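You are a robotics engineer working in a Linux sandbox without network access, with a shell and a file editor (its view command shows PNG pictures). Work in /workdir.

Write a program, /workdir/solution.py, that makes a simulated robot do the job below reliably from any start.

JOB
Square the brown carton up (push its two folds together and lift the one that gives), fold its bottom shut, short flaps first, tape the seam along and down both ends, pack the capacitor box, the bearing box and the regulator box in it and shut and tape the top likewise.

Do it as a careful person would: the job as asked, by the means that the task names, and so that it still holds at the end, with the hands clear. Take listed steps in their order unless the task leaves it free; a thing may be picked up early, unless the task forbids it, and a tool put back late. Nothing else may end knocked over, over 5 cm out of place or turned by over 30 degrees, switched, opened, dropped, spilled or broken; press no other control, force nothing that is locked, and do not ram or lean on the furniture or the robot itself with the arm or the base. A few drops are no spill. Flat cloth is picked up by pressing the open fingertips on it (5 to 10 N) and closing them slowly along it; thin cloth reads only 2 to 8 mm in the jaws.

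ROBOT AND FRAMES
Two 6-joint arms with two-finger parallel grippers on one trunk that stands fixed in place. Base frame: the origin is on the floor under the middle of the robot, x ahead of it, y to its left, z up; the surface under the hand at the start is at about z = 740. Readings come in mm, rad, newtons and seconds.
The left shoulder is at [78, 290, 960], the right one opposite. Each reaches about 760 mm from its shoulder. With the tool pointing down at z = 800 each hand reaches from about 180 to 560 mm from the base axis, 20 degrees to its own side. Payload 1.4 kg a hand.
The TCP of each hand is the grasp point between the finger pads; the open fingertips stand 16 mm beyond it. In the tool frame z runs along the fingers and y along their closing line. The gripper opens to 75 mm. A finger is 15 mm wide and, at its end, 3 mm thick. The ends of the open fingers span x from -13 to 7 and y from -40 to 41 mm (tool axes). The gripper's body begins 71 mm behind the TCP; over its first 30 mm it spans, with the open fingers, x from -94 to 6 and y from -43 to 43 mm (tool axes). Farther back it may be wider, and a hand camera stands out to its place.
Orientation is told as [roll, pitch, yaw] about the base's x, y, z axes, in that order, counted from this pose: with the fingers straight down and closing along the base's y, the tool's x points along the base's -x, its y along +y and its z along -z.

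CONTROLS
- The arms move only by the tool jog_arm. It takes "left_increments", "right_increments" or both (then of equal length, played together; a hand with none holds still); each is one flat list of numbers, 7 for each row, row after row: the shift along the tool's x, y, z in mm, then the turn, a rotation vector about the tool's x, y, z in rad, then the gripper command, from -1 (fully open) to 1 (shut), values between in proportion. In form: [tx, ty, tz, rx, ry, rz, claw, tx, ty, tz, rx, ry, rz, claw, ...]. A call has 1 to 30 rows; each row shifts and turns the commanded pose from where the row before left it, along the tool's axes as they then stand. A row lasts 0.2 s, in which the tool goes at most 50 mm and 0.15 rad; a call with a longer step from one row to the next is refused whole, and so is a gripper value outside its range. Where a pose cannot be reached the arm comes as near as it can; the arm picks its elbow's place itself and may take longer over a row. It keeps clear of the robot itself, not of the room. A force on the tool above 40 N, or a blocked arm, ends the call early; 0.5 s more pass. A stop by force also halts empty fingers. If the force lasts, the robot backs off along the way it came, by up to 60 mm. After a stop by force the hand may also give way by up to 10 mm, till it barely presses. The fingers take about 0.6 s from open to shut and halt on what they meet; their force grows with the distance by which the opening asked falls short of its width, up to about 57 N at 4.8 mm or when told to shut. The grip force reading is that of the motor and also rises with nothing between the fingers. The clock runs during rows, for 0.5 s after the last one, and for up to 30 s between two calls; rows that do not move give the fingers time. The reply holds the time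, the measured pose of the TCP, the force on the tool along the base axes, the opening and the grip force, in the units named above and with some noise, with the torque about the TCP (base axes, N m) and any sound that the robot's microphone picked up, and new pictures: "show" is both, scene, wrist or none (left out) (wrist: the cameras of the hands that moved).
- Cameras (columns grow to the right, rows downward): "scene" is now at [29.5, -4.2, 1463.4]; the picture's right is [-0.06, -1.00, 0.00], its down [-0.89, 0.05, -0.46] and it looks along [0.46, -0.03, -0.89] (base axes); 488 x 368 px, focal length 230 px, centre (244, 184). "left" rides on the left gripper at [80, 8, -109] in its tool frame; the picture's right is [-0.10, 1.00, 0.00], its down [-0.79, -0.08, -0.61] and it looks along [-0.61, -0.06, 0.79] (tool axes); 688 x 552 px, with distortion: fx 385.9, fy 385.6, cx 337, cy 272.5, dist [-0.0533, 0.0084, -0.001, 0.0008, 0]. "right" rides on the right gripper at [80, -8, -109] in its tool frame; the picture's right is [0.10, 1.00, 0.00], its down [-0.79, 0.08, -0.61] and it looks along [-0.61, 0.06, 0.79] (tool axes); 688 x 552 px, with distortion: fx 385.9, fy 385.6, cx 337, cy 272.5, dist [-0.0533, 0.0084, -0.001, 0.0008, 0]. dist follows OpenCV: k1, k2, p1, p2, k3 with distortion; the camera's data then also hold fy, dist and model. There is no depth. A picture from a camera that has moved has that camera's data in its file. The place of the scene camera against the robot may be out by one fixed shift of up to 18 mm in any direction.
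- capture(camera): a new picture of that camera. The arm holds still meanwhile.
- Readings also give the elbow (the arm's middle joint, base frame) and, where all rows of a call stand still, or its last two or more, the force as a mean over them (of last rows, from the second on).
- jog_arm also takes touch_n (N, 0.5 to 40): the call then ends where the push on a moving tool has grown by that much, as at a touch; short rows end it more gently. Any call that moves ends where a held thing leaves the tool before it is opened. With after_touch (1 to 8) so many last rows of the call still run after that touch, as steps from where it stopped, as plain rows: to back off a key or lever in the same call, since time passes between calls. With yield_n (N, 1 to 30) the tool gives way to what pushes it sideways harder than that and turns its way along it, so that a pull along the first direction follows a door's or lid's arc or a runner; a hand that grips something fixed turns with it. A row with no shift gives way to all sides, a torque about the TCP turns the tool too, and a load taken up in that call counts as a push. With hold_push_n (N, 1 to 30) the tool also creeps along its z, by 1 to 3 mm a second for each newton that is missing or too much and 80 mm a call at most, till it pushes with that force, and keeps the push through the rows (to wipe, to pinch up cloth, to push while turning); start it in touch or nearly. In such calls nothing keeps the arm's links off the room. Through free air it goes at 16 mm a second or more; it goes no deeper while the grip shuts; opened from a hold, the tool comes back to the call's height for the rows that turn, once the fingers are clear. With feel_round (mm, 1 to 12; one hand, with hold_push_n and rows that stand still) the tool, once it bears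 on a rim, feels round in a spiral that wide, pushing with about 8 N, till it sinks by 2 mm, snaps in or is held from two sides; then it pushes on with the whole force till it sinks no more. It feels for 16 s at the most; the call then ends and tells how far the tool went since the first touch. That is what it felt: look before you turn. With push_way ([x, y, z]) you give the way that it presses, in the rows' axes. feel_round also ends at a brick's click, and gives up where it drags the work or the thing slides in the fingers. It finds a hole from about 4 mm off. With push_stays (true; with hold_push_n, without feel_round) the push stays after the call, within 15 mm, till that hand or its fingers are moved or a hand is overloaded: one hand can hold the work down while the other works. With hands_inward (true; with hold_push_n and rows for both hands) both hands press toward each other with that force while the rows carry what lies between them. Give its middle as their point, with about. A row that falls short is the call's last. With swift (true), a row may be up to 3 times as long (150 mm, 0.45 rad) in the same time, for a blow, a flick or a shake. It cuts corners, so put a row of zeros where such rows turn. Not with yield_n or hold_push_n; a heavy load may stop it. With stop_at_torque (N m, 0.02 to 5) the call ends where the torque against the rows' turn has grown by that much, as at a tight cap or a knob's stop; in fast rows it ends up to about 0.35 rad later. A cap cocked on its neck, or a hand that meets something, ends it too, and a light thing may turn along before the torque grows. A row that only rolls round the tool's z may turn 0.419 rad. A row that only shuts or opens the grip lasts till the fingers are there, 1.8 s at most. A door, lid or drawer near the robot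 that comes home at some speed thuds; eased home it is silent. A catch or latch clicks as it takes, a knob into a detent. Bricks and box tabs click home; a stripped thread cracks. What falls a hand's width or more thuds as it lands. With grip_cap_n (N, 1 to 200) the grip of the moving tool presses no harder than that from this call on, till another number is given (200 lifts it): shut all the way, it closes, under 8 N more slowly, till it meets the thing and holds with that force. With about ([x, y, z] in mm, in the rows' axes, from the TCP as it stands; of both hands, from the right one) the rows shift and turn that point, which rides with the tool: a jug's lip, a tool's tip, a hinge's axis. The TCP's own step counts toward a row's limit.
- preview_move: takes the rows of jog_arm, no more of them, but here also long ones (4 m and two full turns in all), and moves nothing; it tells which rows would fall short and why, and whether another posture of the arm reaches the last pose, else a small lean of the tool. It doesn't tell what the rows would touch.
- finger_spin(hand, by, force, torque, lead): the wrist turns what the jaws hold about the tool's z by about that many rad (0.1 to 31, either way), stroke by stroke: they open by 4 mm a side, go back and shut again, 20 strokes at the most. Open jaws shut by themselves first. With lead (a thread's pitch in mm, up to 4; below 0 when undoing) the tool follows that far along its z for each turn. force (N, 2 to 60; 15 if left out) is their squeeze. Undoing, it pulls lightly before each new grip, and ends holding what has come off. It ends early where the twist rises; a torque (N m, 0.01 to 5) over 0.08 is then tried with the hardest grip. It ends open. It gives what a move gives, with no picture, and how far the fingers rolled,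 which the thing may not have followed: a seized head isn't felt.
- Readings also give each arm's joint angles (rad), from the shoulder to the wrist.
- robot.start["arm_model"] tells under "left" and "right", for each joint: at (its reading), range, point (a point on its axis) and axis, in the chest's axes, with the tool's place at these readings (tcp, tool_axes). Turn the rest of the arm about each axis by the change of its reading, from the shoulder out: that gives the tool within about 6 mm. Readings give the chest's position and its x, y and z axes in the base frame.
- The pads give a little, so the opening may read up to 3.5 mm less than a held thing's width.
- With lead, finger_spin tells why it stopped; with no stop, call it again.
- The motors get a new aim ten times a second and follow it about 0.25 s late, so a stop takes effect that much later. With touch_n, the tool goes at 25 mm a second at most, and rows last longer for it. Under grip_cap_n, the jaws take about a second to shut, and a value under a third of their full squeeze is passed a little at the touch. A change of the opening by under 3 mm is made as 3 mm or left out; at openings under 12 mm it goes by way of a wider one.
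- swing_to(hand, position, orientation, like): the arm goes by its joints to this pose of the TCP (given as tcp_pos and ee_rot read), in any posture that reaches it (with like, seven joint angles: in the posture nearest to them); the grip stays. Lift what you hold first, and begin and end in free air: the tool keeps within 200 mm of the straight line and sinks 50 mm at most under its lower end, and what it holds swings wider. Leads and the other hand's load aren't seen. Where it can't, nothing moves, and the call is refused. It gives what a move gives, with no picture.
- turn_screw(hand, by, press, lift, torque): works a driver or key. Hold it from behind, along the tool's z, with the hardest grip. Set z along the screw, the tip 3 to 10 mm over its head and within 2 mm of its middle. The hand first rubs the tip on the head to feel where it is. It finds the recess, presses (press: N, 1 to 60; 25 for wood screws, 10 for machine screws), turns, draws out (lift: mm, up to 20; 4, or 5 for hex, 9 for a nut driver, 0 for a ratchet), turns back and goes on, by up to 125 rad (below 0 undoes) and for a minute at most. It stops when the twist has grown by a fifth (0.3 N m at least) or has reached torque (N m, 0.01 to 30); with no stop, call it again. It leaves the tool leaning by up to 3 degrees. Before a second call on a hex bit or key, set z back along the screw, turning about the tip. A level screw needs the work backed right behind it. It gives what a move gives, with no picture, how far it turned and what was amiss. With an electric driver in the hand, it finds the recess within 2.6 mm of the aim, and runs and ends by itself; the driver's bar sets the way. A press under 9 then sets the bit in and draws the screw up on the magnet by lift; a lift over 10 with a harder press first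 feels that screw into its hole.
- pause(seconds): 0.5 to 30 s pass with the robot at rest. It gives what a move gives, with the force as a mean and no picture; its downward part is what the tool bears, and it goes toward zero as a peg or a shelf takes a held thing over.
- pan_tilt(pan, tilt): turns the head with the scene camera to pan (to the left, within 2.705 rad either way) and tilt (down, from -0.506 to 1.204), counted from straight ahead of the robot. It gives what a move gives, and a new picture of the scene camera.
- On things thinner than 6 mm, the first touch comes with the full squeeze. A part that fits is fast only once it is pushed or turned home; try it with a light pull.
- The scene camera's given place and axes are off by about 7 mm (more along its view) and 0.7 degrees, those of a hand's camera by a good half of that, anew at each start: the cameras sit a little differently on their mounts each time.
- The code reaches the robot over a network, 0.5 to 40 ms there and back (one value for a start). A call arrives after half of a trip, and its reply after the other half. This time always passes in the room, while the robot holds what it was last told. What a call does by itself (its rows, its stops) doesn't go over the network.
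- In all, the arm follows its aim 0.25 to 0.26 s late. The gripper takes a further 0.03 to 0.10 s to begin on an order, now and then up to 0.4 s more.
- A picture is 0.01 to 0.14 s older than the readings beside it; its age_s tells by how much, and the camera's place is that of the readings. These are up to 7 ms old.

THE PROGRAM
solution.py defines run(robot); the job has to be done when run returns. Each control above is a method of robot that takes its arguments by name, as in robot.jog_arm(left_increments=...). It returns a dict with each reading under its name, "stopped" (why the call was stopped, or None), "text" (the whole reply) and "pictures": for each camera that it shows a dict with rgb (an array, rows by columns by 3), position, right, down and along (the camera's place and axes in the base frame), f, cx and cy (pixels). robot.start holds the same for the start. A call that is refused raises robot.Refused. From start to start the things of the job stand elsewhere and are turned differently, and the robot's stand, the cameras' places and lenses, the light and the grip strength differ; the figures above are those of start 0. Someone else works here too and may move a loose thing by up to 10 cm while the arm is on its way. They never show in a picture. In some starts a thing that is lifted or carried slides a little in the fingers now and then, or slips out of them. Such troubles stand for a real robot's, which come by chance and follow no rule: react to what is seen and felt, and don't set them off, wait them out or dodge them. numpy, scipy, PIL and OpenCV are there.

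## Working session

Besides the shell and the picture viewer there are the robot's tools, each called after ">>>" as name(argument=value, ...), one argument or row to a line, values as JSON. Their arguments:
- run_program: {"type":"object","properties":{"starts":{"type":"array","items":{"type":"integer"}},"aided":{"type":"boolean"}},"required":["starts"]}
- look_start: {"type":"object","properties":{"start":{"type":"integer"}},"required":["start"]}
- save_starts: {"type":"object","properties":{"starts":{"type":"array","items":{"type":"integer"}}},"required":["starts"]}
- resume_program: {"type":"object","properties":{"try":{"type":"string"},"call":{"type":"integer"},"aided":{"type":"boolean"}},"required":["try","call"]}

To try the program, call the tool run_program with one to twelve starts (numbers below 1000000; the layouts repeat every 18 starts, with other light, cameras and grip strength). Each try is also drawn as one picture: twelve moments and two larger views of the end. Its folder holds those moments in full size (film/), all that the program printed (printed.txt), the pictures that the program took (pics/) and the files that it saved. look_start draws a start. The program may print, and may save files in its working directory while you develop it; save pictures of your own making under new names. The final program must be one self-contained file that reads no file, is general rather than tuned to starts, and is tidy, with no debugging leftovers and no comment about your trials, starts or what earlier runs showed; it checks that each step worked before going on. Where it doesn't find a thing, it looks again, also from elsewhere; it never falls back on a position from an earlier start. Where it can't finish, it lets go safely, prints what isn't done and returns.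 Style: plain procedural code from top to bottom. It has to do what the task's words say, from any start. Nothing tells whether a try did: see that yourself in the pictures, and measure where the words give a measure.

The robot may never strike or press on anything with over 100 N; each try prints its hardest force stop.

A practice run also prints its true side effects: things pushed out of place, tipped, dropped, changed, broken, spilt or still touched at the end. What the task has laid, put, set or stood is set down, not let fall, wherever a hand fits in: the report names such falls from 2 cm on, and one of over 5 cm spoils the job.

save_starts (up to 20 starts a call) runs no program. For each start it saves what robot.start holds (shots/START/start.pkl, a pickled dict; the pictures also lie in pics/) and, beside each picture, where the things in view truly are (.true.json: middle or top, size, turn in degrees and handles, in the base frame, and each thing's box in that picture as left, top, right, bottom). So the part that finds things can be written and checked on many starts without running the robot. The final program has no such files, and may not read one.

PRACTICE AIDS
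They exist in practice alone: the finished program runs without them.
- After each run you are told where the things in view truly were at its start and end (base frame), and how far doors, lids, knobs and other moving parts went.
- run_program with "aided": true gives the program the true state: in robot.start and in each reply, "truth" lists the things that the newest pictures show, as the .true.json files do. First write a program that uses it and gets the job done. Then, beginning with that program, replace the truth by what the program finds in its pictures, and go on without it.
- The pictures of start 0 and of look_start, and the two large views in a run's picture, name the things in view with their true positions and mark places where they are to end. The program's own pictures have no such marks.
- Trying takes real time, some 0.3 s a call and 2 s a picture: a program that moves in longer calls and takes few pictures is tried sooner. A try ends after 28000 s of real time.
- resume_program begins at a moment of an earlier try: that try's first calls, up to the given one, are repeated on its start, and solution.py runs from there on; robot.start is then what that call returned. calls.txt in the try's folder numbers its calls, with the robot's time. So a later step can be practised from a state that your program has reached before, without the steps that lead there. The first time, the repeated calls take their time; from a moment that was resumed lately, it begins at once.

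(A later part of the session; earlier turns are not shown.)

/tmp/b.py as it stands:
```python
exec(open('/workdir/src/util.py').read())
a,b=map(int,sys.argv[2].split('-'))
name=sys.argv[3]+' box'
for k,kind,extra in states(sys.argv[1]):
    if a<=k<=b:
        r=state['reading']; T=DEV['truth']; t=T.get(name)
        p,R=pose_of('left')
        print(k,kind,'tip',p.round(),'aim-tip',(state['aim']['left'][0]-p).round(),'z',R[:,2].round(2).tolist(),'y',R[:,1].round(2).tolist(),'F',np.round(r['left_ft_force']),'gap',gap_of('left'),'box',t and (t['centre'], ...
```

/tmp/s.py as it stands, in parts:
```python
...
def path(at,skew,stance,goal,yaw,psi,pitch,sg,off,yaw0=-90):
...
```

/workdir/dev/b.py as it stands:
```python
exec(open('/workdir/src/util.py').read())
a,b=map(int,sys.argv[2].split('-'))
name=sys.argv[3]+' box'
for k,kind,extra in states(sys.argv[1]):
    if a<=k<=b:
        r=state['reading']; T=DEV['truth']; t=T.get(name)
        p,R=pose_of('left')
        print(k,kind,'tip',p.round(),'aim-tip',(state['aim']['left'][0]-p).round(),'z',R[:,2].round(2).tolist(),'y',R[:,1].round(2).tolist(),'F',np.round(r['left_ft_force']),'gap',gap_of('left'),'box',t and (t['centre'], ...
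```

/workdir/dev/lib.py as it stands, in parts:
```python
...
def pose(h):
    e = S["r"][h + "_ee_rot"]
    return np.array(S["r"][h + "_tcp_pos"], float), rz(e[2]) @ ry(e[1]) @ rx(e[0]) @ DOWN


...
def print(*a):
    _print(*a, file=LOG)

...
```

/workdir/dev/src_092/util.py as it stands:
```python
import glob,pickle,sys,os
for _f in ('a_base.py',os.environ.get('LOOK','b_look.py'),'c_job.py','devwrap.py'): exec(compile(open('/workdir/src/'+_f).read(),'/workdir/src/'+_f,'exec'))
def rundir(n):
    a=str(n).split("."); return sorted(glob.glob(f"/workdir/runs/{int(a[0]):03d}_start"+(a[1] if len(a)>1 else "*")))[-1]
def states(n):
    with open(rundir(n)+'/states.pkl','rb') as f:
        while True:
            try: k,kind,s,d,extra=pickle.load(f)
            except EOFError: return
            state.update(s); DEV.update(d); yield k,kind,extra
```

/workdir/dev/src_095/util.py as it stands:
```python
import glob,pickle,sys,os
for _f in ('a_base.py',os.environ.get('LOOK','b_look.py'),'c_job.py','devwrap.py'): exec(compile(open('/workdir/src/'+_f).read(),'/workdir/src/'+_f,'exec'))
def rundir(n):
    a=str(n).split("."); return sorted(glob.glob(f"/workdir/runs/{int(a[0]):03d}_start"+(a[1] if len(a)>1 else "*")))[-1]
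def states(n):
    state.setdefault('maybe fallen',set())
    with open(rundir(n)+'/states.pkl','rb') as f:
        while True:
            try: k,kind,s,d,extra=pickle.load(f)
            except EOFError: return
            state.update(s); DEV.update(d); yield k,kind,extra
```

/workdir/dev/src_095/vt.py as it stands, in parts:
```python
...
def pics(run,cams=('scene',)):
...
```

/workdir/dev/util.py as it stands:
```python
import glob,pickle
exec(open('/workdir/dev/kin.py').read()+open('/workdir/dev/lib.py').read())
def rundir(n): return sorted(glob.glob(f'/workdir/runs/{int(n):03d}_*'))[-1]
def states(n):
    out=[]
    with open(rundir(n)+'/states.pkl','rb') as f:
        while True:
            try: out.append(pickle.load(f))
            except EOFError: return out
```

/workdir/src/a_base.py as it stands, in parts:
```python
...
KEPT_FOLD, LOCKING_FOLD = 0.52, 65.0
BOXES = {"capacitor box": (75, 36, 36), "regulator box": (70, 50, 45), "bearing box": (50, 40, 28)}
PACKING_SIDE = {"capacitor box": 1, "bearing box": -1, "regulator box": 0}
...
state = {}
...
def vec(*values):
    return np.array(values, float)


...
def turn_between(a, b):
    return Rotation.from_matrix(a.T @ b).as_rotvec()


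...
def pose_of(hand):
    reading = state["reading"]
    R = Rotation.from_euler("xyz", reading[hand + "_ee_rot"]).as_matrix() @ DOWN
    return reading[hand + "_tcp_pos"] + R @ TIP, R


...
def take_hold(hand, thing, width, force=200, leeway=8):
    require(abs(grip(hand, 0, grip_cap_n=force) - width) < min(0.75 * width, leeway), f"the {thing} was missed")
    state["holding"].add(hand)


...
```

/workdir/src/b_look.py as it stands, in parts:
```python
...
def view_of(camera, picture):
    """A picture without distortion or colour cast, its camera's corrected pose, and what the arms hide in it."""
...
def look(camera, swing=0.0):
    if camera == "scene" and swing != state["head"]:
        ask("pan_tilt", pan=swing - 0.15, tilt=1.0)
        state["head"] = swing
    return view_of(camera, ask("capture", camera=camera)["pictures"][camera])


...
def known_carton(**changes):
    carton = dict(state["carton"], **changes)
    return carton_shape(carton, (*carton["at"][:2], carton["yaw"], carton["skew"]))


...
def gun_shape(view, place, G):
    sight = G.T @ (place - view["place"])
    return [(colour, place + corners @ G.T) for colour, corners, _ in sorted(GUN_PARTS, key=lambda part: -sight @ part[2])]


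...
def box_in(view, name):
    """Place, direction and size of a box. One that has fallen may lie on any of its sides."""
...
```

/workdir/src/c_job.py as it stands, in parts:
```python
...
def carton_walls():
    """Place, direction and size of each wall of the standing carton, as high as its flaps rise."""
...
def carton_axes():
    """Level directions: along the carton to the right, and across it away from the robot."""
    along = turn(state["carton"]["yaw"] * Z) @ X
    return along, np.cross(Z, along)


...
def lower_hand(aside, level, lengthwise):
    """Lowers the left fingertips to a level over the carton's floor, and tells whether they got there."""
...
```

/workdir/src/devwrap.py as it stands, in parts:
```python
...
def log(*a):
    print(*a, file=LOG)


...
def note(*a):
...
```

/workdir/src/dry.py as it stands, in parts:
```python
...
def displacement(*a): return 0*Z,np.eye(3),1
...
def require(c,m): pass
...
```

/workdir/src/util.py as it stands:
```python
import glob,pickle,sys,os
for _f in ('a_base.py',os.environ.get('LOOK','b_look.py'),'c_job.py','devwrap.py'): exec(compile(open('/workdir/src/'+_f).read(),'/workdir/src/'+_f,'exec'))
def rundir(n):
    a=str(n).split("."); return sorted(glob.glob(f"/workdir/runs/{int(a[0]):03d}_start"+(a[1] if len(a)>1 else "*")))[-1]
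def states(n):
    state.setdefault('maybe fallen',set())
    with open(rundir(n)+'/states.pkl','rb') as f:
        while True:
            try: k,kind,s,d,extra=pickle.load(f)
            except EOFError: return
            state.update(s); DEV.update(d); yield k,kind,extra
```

```bash
cd /workdir; cat > /tmp/v5.py <<'E'
exec(open('/workdir/src/vt.py').read())
import pickle
D=pickle.load(open('/tmp/pack.pkl','rb'))
E=[]
for d in D:
    if d['held'] and d['held'][0]=='capacitor box' and not d['packed'] and 915<d['pose'][0][2]<940:
        v=d['view']; v['hsv']=v['hsv'].astype(np.float32); state['carton']=d['carton']; al,ac=carton_axes(); B=vec(al,ac)
        name,size,tip,Q=d['held']; p,R=d['pose']; pred=p+R@Q.T@(size[2]/2*Z-tip)
        want=B@((d['true'][0]-d['carton']['at'])-(d['truth'][name]['centre']-pred))
        line=f"{d['run']:6} want {want.round()}"; e=[want]
        for up in (0,150,250):
            piv=p+up*Z
            s,t,share=displacement(v,known_carton(),piv); s=B@(piv+s+t@(p-piv)-p); w=np.degrees(B@turn_between(np.eye(3),t))
            line+=f" | {s.round()} {w.round()}"; e.append(s-want)
        print(line.replace('.',' ').replace('  ',' ')); E.append(e)
print(np.mean(E,0).round(1).tolist(),np.std(E,0).round(1).tolist())
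E
python3 /tmp/v5.py
```

```text
89 54 want [ 4 -4 ] | [ 1 -1 ] [-1  1 ] | [ 0 -2 ] [-0  0 ] | [-1 -2 ] [-1  0 ]
89 62 want [-16  5 ] | [-2  2 ] [1 4 ] | [-11  2 ] [0 4 ] | [-15  2 ] [0 3 ]
89 63 want [2 0 ] | [-1  2 ] [ 0 -0 ] | [-1  2 ] [0 0 ] | [-1  2 ] [ 0 -0 ]
89 64 want [ 3 -3 ] | [ 1 -7 ] [-4 -2 ] | [ 3 -8 ] [-3 -1 ] | [ 3 -9 ] [-2 -1 ]
89 66 want [-9  3 ] | [-2 -0 ] [-1  1 ] | [-5 -1 ] [-1  1 ] | [-7 -1 ] [-0  1 ]
93 4  want [5 5 ] | [1 4 ] [2 0 ] | [0 5 ] [1 0 ] | [0 5 ] [1 0 ]
93 67 want [11 -1 ] | [ 2 -1 ] [-1 -2 ] | [ 6 -2 ] [-1 -2 ] | [ 8 -2 ] [-1 -2 ]
93 68 want [ 8 -3 ] | [2 1 ] [-2 -3 ] | [ 6 -0 ] [-0 -2 ] | [ 7 -0 ] [-0 -2 ]
93 69 want [15 -1 ] | [ 2 -0 ] [-2 -3 ] | [ 7 -1 ] [-1 -2 ] | [ 9 -1 ] [-1 -2 ]
93 70 want [-19  -1 ] | [-2 -2 ] [-2  2 ] | [-10  -3 ] [-1  3 ] | [-14  -3 ] [-1  3 ]
93 71 want [11 -2 ] | [ 2 -1 ] [-0 -1 ] | [ 4 -1 ] [-0 -1 ] | [ 5 -1 ] [-0 -1 ]
93 72 want [ 7 -1 ] | [1 4 ] [-1 -0 ] | [2 3 ] [-1 -0 ] | [2 2 ] [ 0 -0 ]
93 73 want [-6  5 ] | [-0 -0 ] [-2 -1 ] | [ 2 -2 ] [-1 -1 ] | [ 3 -2 ] [-1 -1 ]
93 74 want [-0  1 ] | [-1 -0 ] [-2  0 ] | [-1 -1 ] [-1  0 ] | [-1 -2 ] [-0  0 ]
95 4  want [8 3 ] | [1 4 ] [1 0 ] | [1 4 ] [1 0 ] | [1 5 ] [ 1 -0 ]
95 71 want [11 -2 ] | [ 2 -1 ] [-2 -1 ] | [ 4 -2 ] [-1 -1 ] | [ 5 -2 ] [-0 -1 ]
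95 75 want [-5  2 ] | [-1  3 ] [0 1 ] | [-4  2 ] [1 1 ] | [-5  3 ] [0 1 ]
95 76 want [12  5 ] | [2 9 ] [4 0 ] | [ 2 10 ] [ 3 -0 ] | [ 1 11 ] [2 0 ]
95 77 want [ 9 -1 ] | [1 3 ] [ 1 -1 ] | [2 4 ] [ 1 -1 ] | [3 4 ] [ 1 -1 ]
95 78 want [ 8 -4 ] | [ 2 -0 ] [-3 -1 ] | [ 4 -2 ] [-1 -1 ] | [ 4 -2 ] [-1 -1 ]
95 79 want [5 3 ] | [ 0 -0 ] [-1 -1 ] | [ 1 -0 ] [-1 -1 ] | [ 2 -1 ] [-0 -1 ]
95 80 want [-22  3 ] | [-1  2 ] [0 3 ] | [-8  1 ] [1 3 ] | [-14  2 ] [0 3 ]
95 81 want [9 2 ] | [2 4 ] [ 0 -1 ] | [3 3 ] [ 0 -1 ] | [3 3 ] [ 0 -1 ]
[[2.2, 0.6], [-1.6, 0.4], [-2.0, -0.1], [-2.2, -0.2]] [[10.1, 3.0], [8.9, 2.8], [6.0, 2.9], [4.8, 3.1]]
```

```bash
cd /workdir; cat > /tmp/c3.py <<'E'
exec(open('/workdir/src/vt.py').read())
import glob,collections
O=collections.defaultdict(list)
for d in sorted(glob.glob('/workdir/runs/095_*')):
    run=os.path.basename(d).replace('_start','.').lstrip('0')
    ks={int(l.split()[0]):l for l in open(d+'/log.txt') if ' offset ' in l}
    for k,c,p in pics(run,('left','right')):
        if k in ks and c not in state['holding']:
            v=view_of(c,p); gun='gun' in ks[k]; sh=gun_shape(v,*state['gun']) if gun else known_carton()
            kind='gun' if gun else 'press' if state['carton']['flaps']['near']>10 else 'fold'+c
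            tip,R=pose_of(c); r=[]
            for up in (0,250):
                piv=tip-up*R[:,2]; s,t,share=displacement(v,sh,piv); r.append(piv+s+t@(tip-piv)-tip)
            O[kind].append(np.r_[r[0],r[1]-r[0]])
for k,o in O.items(): o=np.array(o); print(k,len(o),o.mean(0).round(1),o.std(0).round(1),abs(o[:,3:]).max(0).round())
E
python3 /tmp/c3.py; ./l 097 | sed -n 2,8p | cut -c1-200; python3 /tmp/b.py 97.76 267-276 capacitor | cut -c1-230 | sed 's/jog_arm //; s/\. / /g; s/  */ /g; s/est None//'
```

```text
foldright 24 [-2.3  8.  -0.5 -0.5  0.4  0.7] [3.9 3.9 1.8 3.5 1.8 3.3] [9. 4. 6.]
foldleft 17 [ 0.2 -3.  -5.1  0.6  1.6 -1.7] [2.8 3.4 1.6 2.7 1.8 1.5] [5. 5. 4.]
gun 36 [ 5.1 -1.6 -3.3  0.6 -0.  -0.2] [5.6 6.6 2.9 2.  1.5 1.8] [5. 5. 5.]
press 19 [-0.6 -0.6  7.5  0.9 -3.6  1.8] [3.  4.1 6.7 2.7 5.1 3.6] [ 6. 12. 11.]
 265 == pack the capacitor box t=419 real=0 | w=87 [364 -10 792] yaw -81
 275 !! the capacitor box was missed | w=87 [364 -10 792] yaw -81
 294 held capacitor box [-1 4 0]
 299 offset carton left [10 -0 -4] [1 -3 -3] 0.71 [364 -10]
 303 down [1.5 -3.3 6 ] | w=87 [364 -10 792] yaw -81 cap [5 -26 -11] 4/90
 v capacitor box 306 f386 [9 -14 -4] (75, 36, 36)
 308 == pack the bearing box t=468 real=33 | w=87 [364 -10 792] yaw -81 cap [5 -28 -12] 4/90
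267 capture tip [ 322 394 1000.] aim-tip [-4 0 -0.] z [0.28, 0.1, -0.95] y [-0.33, 0.94, -0.0] F [2 0 0.] gap 0.0 box ([463.0, 285.0, 758.0], 5.0, 0) est [463.1 282.8 740 ] [-0.35, -0.1, 0.0, 1.77, 1.17, 1.57, -0.0]
268 tip [ 322 394 1000.] aim-tip [-4 -0 -0.] z [0.28, 0.1, -0.95] y [-0.33, 0.94, -0.0] F [1 0 0.] gap 0.0 box ([463.0, 285.0, 758.0], 5.0, 0) est [463.2 282.4 740 ] [-0.35, -0.1, 0.0, 1.77, 1.17, 1.57, -0.0]
269 capture tip [ 322 394 1000.] aim-tip [-4 -0 -0.] z [0.28, 0.1, -0.95] y [-0.33, 0.94, -0.0] F [1 0 0.] gap 0.0 box ([463.0, 285.0, 758.0], 5.0, 0) est [463.2 282.4 740 ] [-0.35, -0.1, 0.0, 1.77, 1.17, 1.57, -0.0]
270 capture tip [ 322 394 1000.] aim-tip [-4 -0 -0.] z [0.28, 0.1, -0.95] y [-0.33, 0.94, -0.0] F [1 0 0.] gap 0.0 box ([463.0, 285.0, 758.0], 5.0, 0) est [463.7 283.5 740 ] [-0.35, -0.1, 0.0, 1.77, 1.17, 1.57, -0.0]
271 tip [473 286 819.] aim-tip [-154 108 181.] z [0.01, 0.0, -1.0] y [-0.11, 0.99, 0.0] F [0 1 2.] gap 74.5 box ([463.0, 285.0, 758.0], 5.0, 0) est [463.7 283.5 740 ] [0.02, 0.8, 0.0, 1.28, 1.05, 1.57, 0.13]
272 capture tip [473 286 819.] aim-tip [-4 -2 -6.] z [0.01, 0.0, -1.0] y [-0.11, 0.99, 0.0] F [0 1 2.] gap 74.5 box ([463.0, 285.0, 758.0], 5.0, 0) est [463.7 283.5 740 ] [0.02, 0.8, 0.0, 1.28, 1.05, 1.57, 0.13]
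273 tip [478 292 772.] aim-tip [-9 -8 41.] z [0.02, -0.0, -1.0] y [-0.02, 1.0, -0.0] F [-0 -0 5.] gap 60.6 box ([488.0, 253.0, 758.0], 4.0, 0) est [468.3 292.5 740 ] [0.01, 0.89, 0.0, 1.32, 0.92, 1.57, 0.04]
274 tip [478 290 770.] aim-tip [ -4 2 -12.] z [0.03, -0.02, -1.0] y [-0.02, 1.0, -0.02] F [ 3 1 10.] gap 60.6 box ([488.0, 252.0, 758.0], 4.0, 0) est [468.3 292.5 740 ] [0.01, 0.87, 0.0, 1.35, 0.88, 1.56, 0.04]
275 tip [471 292 754.] aim-tip [ -3 1 -10.] z [0.01, -0.01, -1.0] y [-0.03, 1.0, -0.01] F [-0 -0 1.] gap 0.0 box ([485.0, 270.0, 758.0], 8.0, 90) est [468.3 292.5 740 ] [0.01, 0.9, 0.0, 1.38, 0.86, 1.56, 0.04]
276 tip [470 292 755.] aim-tip [ -2 1 -11.] z [0.01, -0.01, -1.0] y [-0.03, 1.0, -0.01] F [-4 -0 1.] gap 0.0 box ([485.0, 270.0, 758.0], 8.0, 90) est [468.3 292.5 740 ] [0.01, 0.9, 0.0, 1.37, 0.86, 1.56, 0.04]
```

```bash
cd /workdir/src; for r in 089 093 095; do ../l $r; done | grep " held .* box" | sed 's/.*\[//; s/\].*//' | awk '{print $3}' | sort -n | uniq -c | tr '\n' ' '; ./sub b_look.py <<'E'
def offset_in(view, hand, thing, shape, limit):
    """The shift and the turn about the fingertips by which the camera of a hand sees a thing off its expected place."""
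    shift, twist, share = displacement(view, shape, pose_of(hand)[0])
===>
def offset_in(view, hand, thing, shape, limit, pivot=0 * Z):
    """The shift at the fingertips and the turn by which the camera of a hand sees a thing off its expected place.

    What the picture leaves open is put down to a turn about the pivot, which is counted from the fingertips.
    """
    shift, twist, share = displacement(view, shape, pose_of(hand)[0] + pivot)
    shift = shift + pivot - twist @ pivot
=====
def carton_offset(hand):
    return offset_in(look(hand), hand, "carton", known_carton(), 35)
===>
def carton_offset(hand, pivot=0 * Z):
    return offset_in(look(hand), hand, "carton", known_carton(), 35, pivot)
E
./sub c_job.py <<'E'
carton_offset("left")[0] * (1, 1, 0)
===>
carton_offset("left", 250 * Z)[0] * (1, 1, 0)
=====
def in_carton(aside, height, lengthwise=5):
===>
def in_carton(aside, height, lengthwise=4):
=====
lower_hand(aside + shift, level, 10) for
===>
lower_hand(aside + shift, level, 6) for
=====
    state["maybe fallen"].add(name)
    take_hold(
===>
    shift = (box_in(look("left"), name) or seen)[0] - seen[0]
    note("again", shift.round())
    require(np.linalg.norm(shift) < 20 and pose_of("left")[0][2] < pose[0][2] + 9, f"the {name} is not between the fingers")
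    state["maybe fallen"].add(name)
    take_hold(
=====
    if abs(error).max() > 15:
        state["seam correction"] = np.clip(-error[0] / 2, -8, 8)
        raise RuntimeError("the long flaps did not shut")
===>
    state["seam correction"] = np.clip(-error[0] / 2, -8, 8) * (abs(error[0]) > 15)
    require(abs(error).max() < 15, "the long flaps did not shut")
=====
state.pop("seam correction", 0) * across
===>
state["seam correction"] * across
=====
"packed": [], "maybe fallen": set()})
===>
"packed": [], "maybe fallen": set(), "seam correction": 0})
E
./mk 1 095.65 196 | tail; ../l 095.81 | sed -n '/clear the work/,/square/p' | cut -c1-260
```

```text
     98 0      50 1       1 2 tape the bottom/inv {'reach': (1, 251, 'right[ 0.6  0.4  2.9 -1.5  1.9 -1. ]'), 'pole': (-17, 248, 'right'), 'arms': (-4, 251, '(50, 48)')}
dry end 272 calls 105 s 
 13 == clear the work place t=14 real=11 | w=2 [495 -271 746] yaw -75
 19 held regulator box [1 1 2]
 28 held capacitor box [-2 3 0]
 ## 35 ["left hand out of reach, approached as far as the arm can: row 2 (row 2: the arm would meet the robot's body; short by 16.0 mm and 0.0 rad)"]
 35 !! a move fell short | w=2 [495 -271 746] yaw -75
 ## 50 ["left hand out of reach, approached as far as the arm can: row 2 (row 2: the arm would meet the robot's body; short by 16.0 mm and 0.0 rad)"]
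 50 !! a move fell short | w=2 [495 -271 746] yaw -75
 67 held bearing box [-1 1 0]
 73 == square the carton up t=101 real=64 | w=2 [495 -271 746] yaw -75
```

>>> resume_program(
  try="095_start65",
  call=196,
  aided=true,
)

```text
start 65: the program ran to its end; ended at 430 s after 84 calls; force stops 0; side effects: pk gun is still touched; picture: runs/100_start65/film.png
truly, at the start (base frame, mm): brown carton middle [340.0, -143.0, 742.0], turned -88.0 degrees; capacitor box middle [232.0, 101.0, 758.0], turned -39.0 degrees; brown carton inside top [296.0, -145.0, 818.0], turned -88.0 degrees; bearing box middle [504.0, 117.0, 754.0], turned 130.0 degrees; regulator box middle [437.0, 233.0, 762.0], turned -48.0 degrees; brown carton left wall middle [339.0, -108.0, 748.0], turned to 2.0 degrees (shut 90.0, open 0.0); brown carton left bottom flap middle [254.0, -112.0, 748.0], turned to 0.0 degrees (shut 90.0, open 0.0); brown carton front bottom flap middle [251.0, -147.0, 742.0], turned to 0.0 degrees (shut 90.0, open 0.0); brown carton left top flap middle [423.0, -105.0, 748.0], turned to 0.0 degrees (shut 90.0, open 0.0); brown carton front top flap middle [429.0, -140.0, 742.0], turned to 0.0 degrees (shut 90.0, open 0.0); brown carton back wall middle [346.0, -293.0, 751.0], turned to 178.0 degrees (shut 90.0, open 0.0); brown carton back bottom flap middle [258.0, -297.0, 751.0], turned to 0.0 degrees (shut 90.0, open 0.0); brown carton back top flap middle [435.0, -289.0, 751.0], turned to 0.0 degrees (shut 90.0, open 0.0); carton leaflet middle [710.0, -177.0, 873.0], turned -77.0 degrees
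truly, at the end (base frame, mm): brown carton middle [339.0, -297.0, 866.0], turned -56.0 degrees; capacitor box middle [380.0, 323.0, 758.0], turned -2.0 degrees; brown carton inside top [402.0, -254.0, 911.0], turned -56.0 degrees; bearing box middle [271.0, 390.0, 754.0], turned 149.0 degrees; regulator box middle [275.0, 282.0, 762.0], turned -3.0 degrees; red tape gun middle [466.0, -534.0, 944.0], turned 77.0 degrees; brown carton right wall middle [466.0, -350.0, 866.0], turned to 87.4 degrees (shut 90.0, open 0.0); brown carton right bottom flap middle [446.0, -317.0, 913.0], turned to 90.1 degrees (shut 90.0, open 0.0); brown carton right top flap middle [466.0, -350.0, 782.0], turned to -0.0 degrees (shut 90.0, open 0.0); brown carton front bottom flap middle [370.0, -275.0, 917.0], turned to 90.3 degrees (shut 90.0, open 0.0); brown carton back bottom flap middle [438.0, -238.0, 917.0], turned to 90.3 degrees (shut 90.0, open 0.0); brown carton back wall middle [470.0, -217.0, 866.0], turned to 92.6 degrees (shut 90.0, open 0.0); brown carton front top flap middle [339.0, -296.0, 778.0], turned to 1.5 degrees (shut 90.0, open 0.0); brown carton left bottom flap middle [362.0, -196.0, 910.0], turned to 95.1 degrees (shut 90.0, open 0.0); brown carton left wall middle [342.0, -164.0, 866.0], turned to 87.4 degrees (shut 90.0, open 0.0); brown carton left top flap middle [342.0, -164.0, 782.0], turned to 1.1 degrees (shut 90.0, open 0.0)
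truly, parts that move: brown carton left wall turns from 90 (shut) to 0 (open) degrees: 2 at the start, 2 to 135 on the way, 87.4 at the end; brown carton left bottom flap turns from 90 (shut) to 0 (open) degrees: 0 at the start, -0.5 to 172 on the way, 95.1 at the end; brown carton front bottom flap turns from 90 (shut) to 0 (open) degrees: 0 at the start, -5.5 to 90.4 on the way, 90.3 at the end; brown carton left top flap turns from 90 (shut) to 0 (open) degrees: 0 at the start, 0 to 2.8 on the way, 1.1 at the end; brown carton front top flap turns from 90 (shut) to 0 (open) degrees: 0 at the start, -1.6 to 2.3 on the way, 1.5 at the end; brown carton back wall turns from 90 (shut) to 0 (open) degrees: 178 at the start, 45 to 178 on the way, 92.6 at the end; brown carton back bottom flap turns from 90 (shut) to 0 (open) degrees: 0 at the start, -6.4 to 90.3 on the way, 90.3 at the end; brown carton back top flap turns from 90 (shut) to 0 (open) degrees: 0 at the start, -0.3 to 2.7 on the way, 1.7 at the end
```

```bash
cd /workdir; ./l | grep -v " roll " | cut -c1-190; python3 /tmp/b.py 95.81 30-36 bearing | sed 's/jog_arm //; s/\. / /g; s/  */ /g; s/est None//'
```

```text
#### 100_start65
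 196 == tape the bottom t=296 real=0 | w=87 bb=46 bf=41 bl=95 br=89 [434 -257 866] yaw -55
 215 offset tape gun right [9 4 -8] [-2 -3 4] 0.71 [407 -256]
 219 gun held [8 9 -7]
 224 offset carton left [-5 -8 16] [-4 4 4] 0.85 [406 -256]
 230 pressed [-1.3 -6.3 2.1] | w=87 bb=90 bf=89 bl=95 br=90 tb=2 [405 -256 866] yaw -56
 233 sighted 0.58 | w=87 bb=90 bf=89 bl=95 br=90 [406 -256 866] yaw -56 roller [153 -7 14] lean -7 true [146 -8 23]
 256 sighted roller [-65 10] [-73 6] | w=87 bb=90 bf=90 bl=95 br=90 [405 -256 866] yaw -56 roller [-69 7 16] lean 52 true [-79 9 13]
 ## 272 ['heard: snap']
 280 tape [30 30 32 31 30 34 34 33 30 30 45 31 26] [404 -257]
 280 == lay the tape gun down after the bottom t=430 real=135 | w=87 bb=90 bf=90 bl=95 br=90 [404 -257 866] yaw -56
30 tip [396 284 756.] aim-tip [-128 -289 79.] z [-0.16, -0.0, -0.99] y [-0.01, 1.0, -0.0] F [ 0 -1 1.] gap 35.5 box ([277.0, -84.0, 754.0], -130.0, 0) est [277.7 -85.4 740 ] [0.04, 0.81, 0.0, 1.6, 0.9, 1.56, 0.04]
31 tip [395 283 755.] aim-tip [-3 2 -3.] z [-0.16, -0.0, -0.99] y [-0.0, 1.0, -0.0] F [ 0 -0 0.] gap 57.3 box ([277.0, -84.0, 754.0], -130.0, 0) est [277.7 -85.4 740 ] [0.04, 0.81, 0.0, 1.6, 0.9, 1.56, 0.04]
32 tip [389 284 827.] aim-tip [ 3 2 -74.] z [-0.19, -0.0, -0.98] y [-0.0, 1.0, -0.0] F [-1 0 -2.] gap 57.3 box ([277.0, -84.0, 754.0], -130.0, 0) est [277.7 -85.4 740 ] [0.04, 0.68, 0.0, 1.51, 1.13, 1.56, 0.04]
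33 tip [275 -92 815.] aim-tip [117 378 18.] z [0.0, -0.01, -1.0] y [0.71, -0.7, 0.01] F [-1 3 0.] gap 74.9 box ([277.0, -84.0, 754.0], -130.0, 0) est [277.7 -85.4 740 ] [1.16, 0.83, 0.0, 1.25, 1.05, 1.57, -1.19]
34 capture tip [275 -92 815.] aim-tip [-0 3 -8.] z [0.0, -0.01, -1.0] y [0.71, -0.7, 0.01] F [-1 3 0.] gap 74.9 box ([277.0, -84.0, 754.0], -130.0, 0) est [277.7 -85.4 740 ] [1.16, 0.83, 0.0, 1.25, 1.05, 1.57, -1.19]
35 tip [ 271 -101 795.] aim-tip [ 4 12 12.] z [0.0, -0.01, -1.0] y [0.74, -0.67, 0.01] F [-1 2 0.] gap 65.0 box ([277.0, -84.0, 754.0], -130.0, 0) est [273.6 -97.1 740 ] [1.18, 0.9, 0.0, 1.21, 1.03, 1.57, -1.13]
36 tip [269 -96 801.] aim-tip [ 1 -5 -27.] z [-0.01, 0.02, -1.0] y [0.74, -0.67, -0.02] F [-1 2 -1.] gap 65.0 box ([277.0, -84.0, 754.0], -130.0, 0) est [273.6 -97.1 740 ] [1.18, 0.9, 0.0, 1.19, 1.08, 1.57, -1.13]
```

```bash
cd /workdir/src; ./sub c_job.py <<'E'
    obstacles = carton_walls() + [box for other, box in state["boxes"].items() if other != name]
===>
    obstacles = [AROUND_TRUNK] + carton_walls() + [box for other, box in state["boxes"].items() if other != name]
E
./sub a_base.py <<'E'
TRUNK = 870 * Z, 0, (316, 820, 23)
===>
TRUNK, AROUND_TRUNK = (870 * Z, 0, (316, 820, 23)), (800 * Z, 0, (366, 870, 100))
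E
./mk | tail -5; cat ../s
```

```text
fold the far long flap of the top/upr {'table': (12, 389, 'left')}
fold the near long flap of the top/upr {'pole': (34, 418, 'left')}
tape the top/upr {'reach': (1, 480, 'right[ 0.1  0.5  2.8 -1.5  1.3 -0.8]'), 'pole': (-18, 457, 'right'), 'table': (-57, 471, 'right'), 'leaf': (-3, 483, 'gun'), 'arms': (6, 467, '(33, 49)')}
slide the carton back after the top/upr {'leaf': (24, 504, 'right')}
dry end 512 calls 900 s 
#!/bin/bash
/workdir/l $1 | grep -E '^####|!!|##|Error|failed| tape \[|== (end|put)| v ' | grep -v -E "v carton|left the tool|'heard: rip, rip'|'heard: snap'" | cut -c1-190 | awk '{k=$2 $3 $5; if (k!=p || $2!="v") print; p=k}'
```

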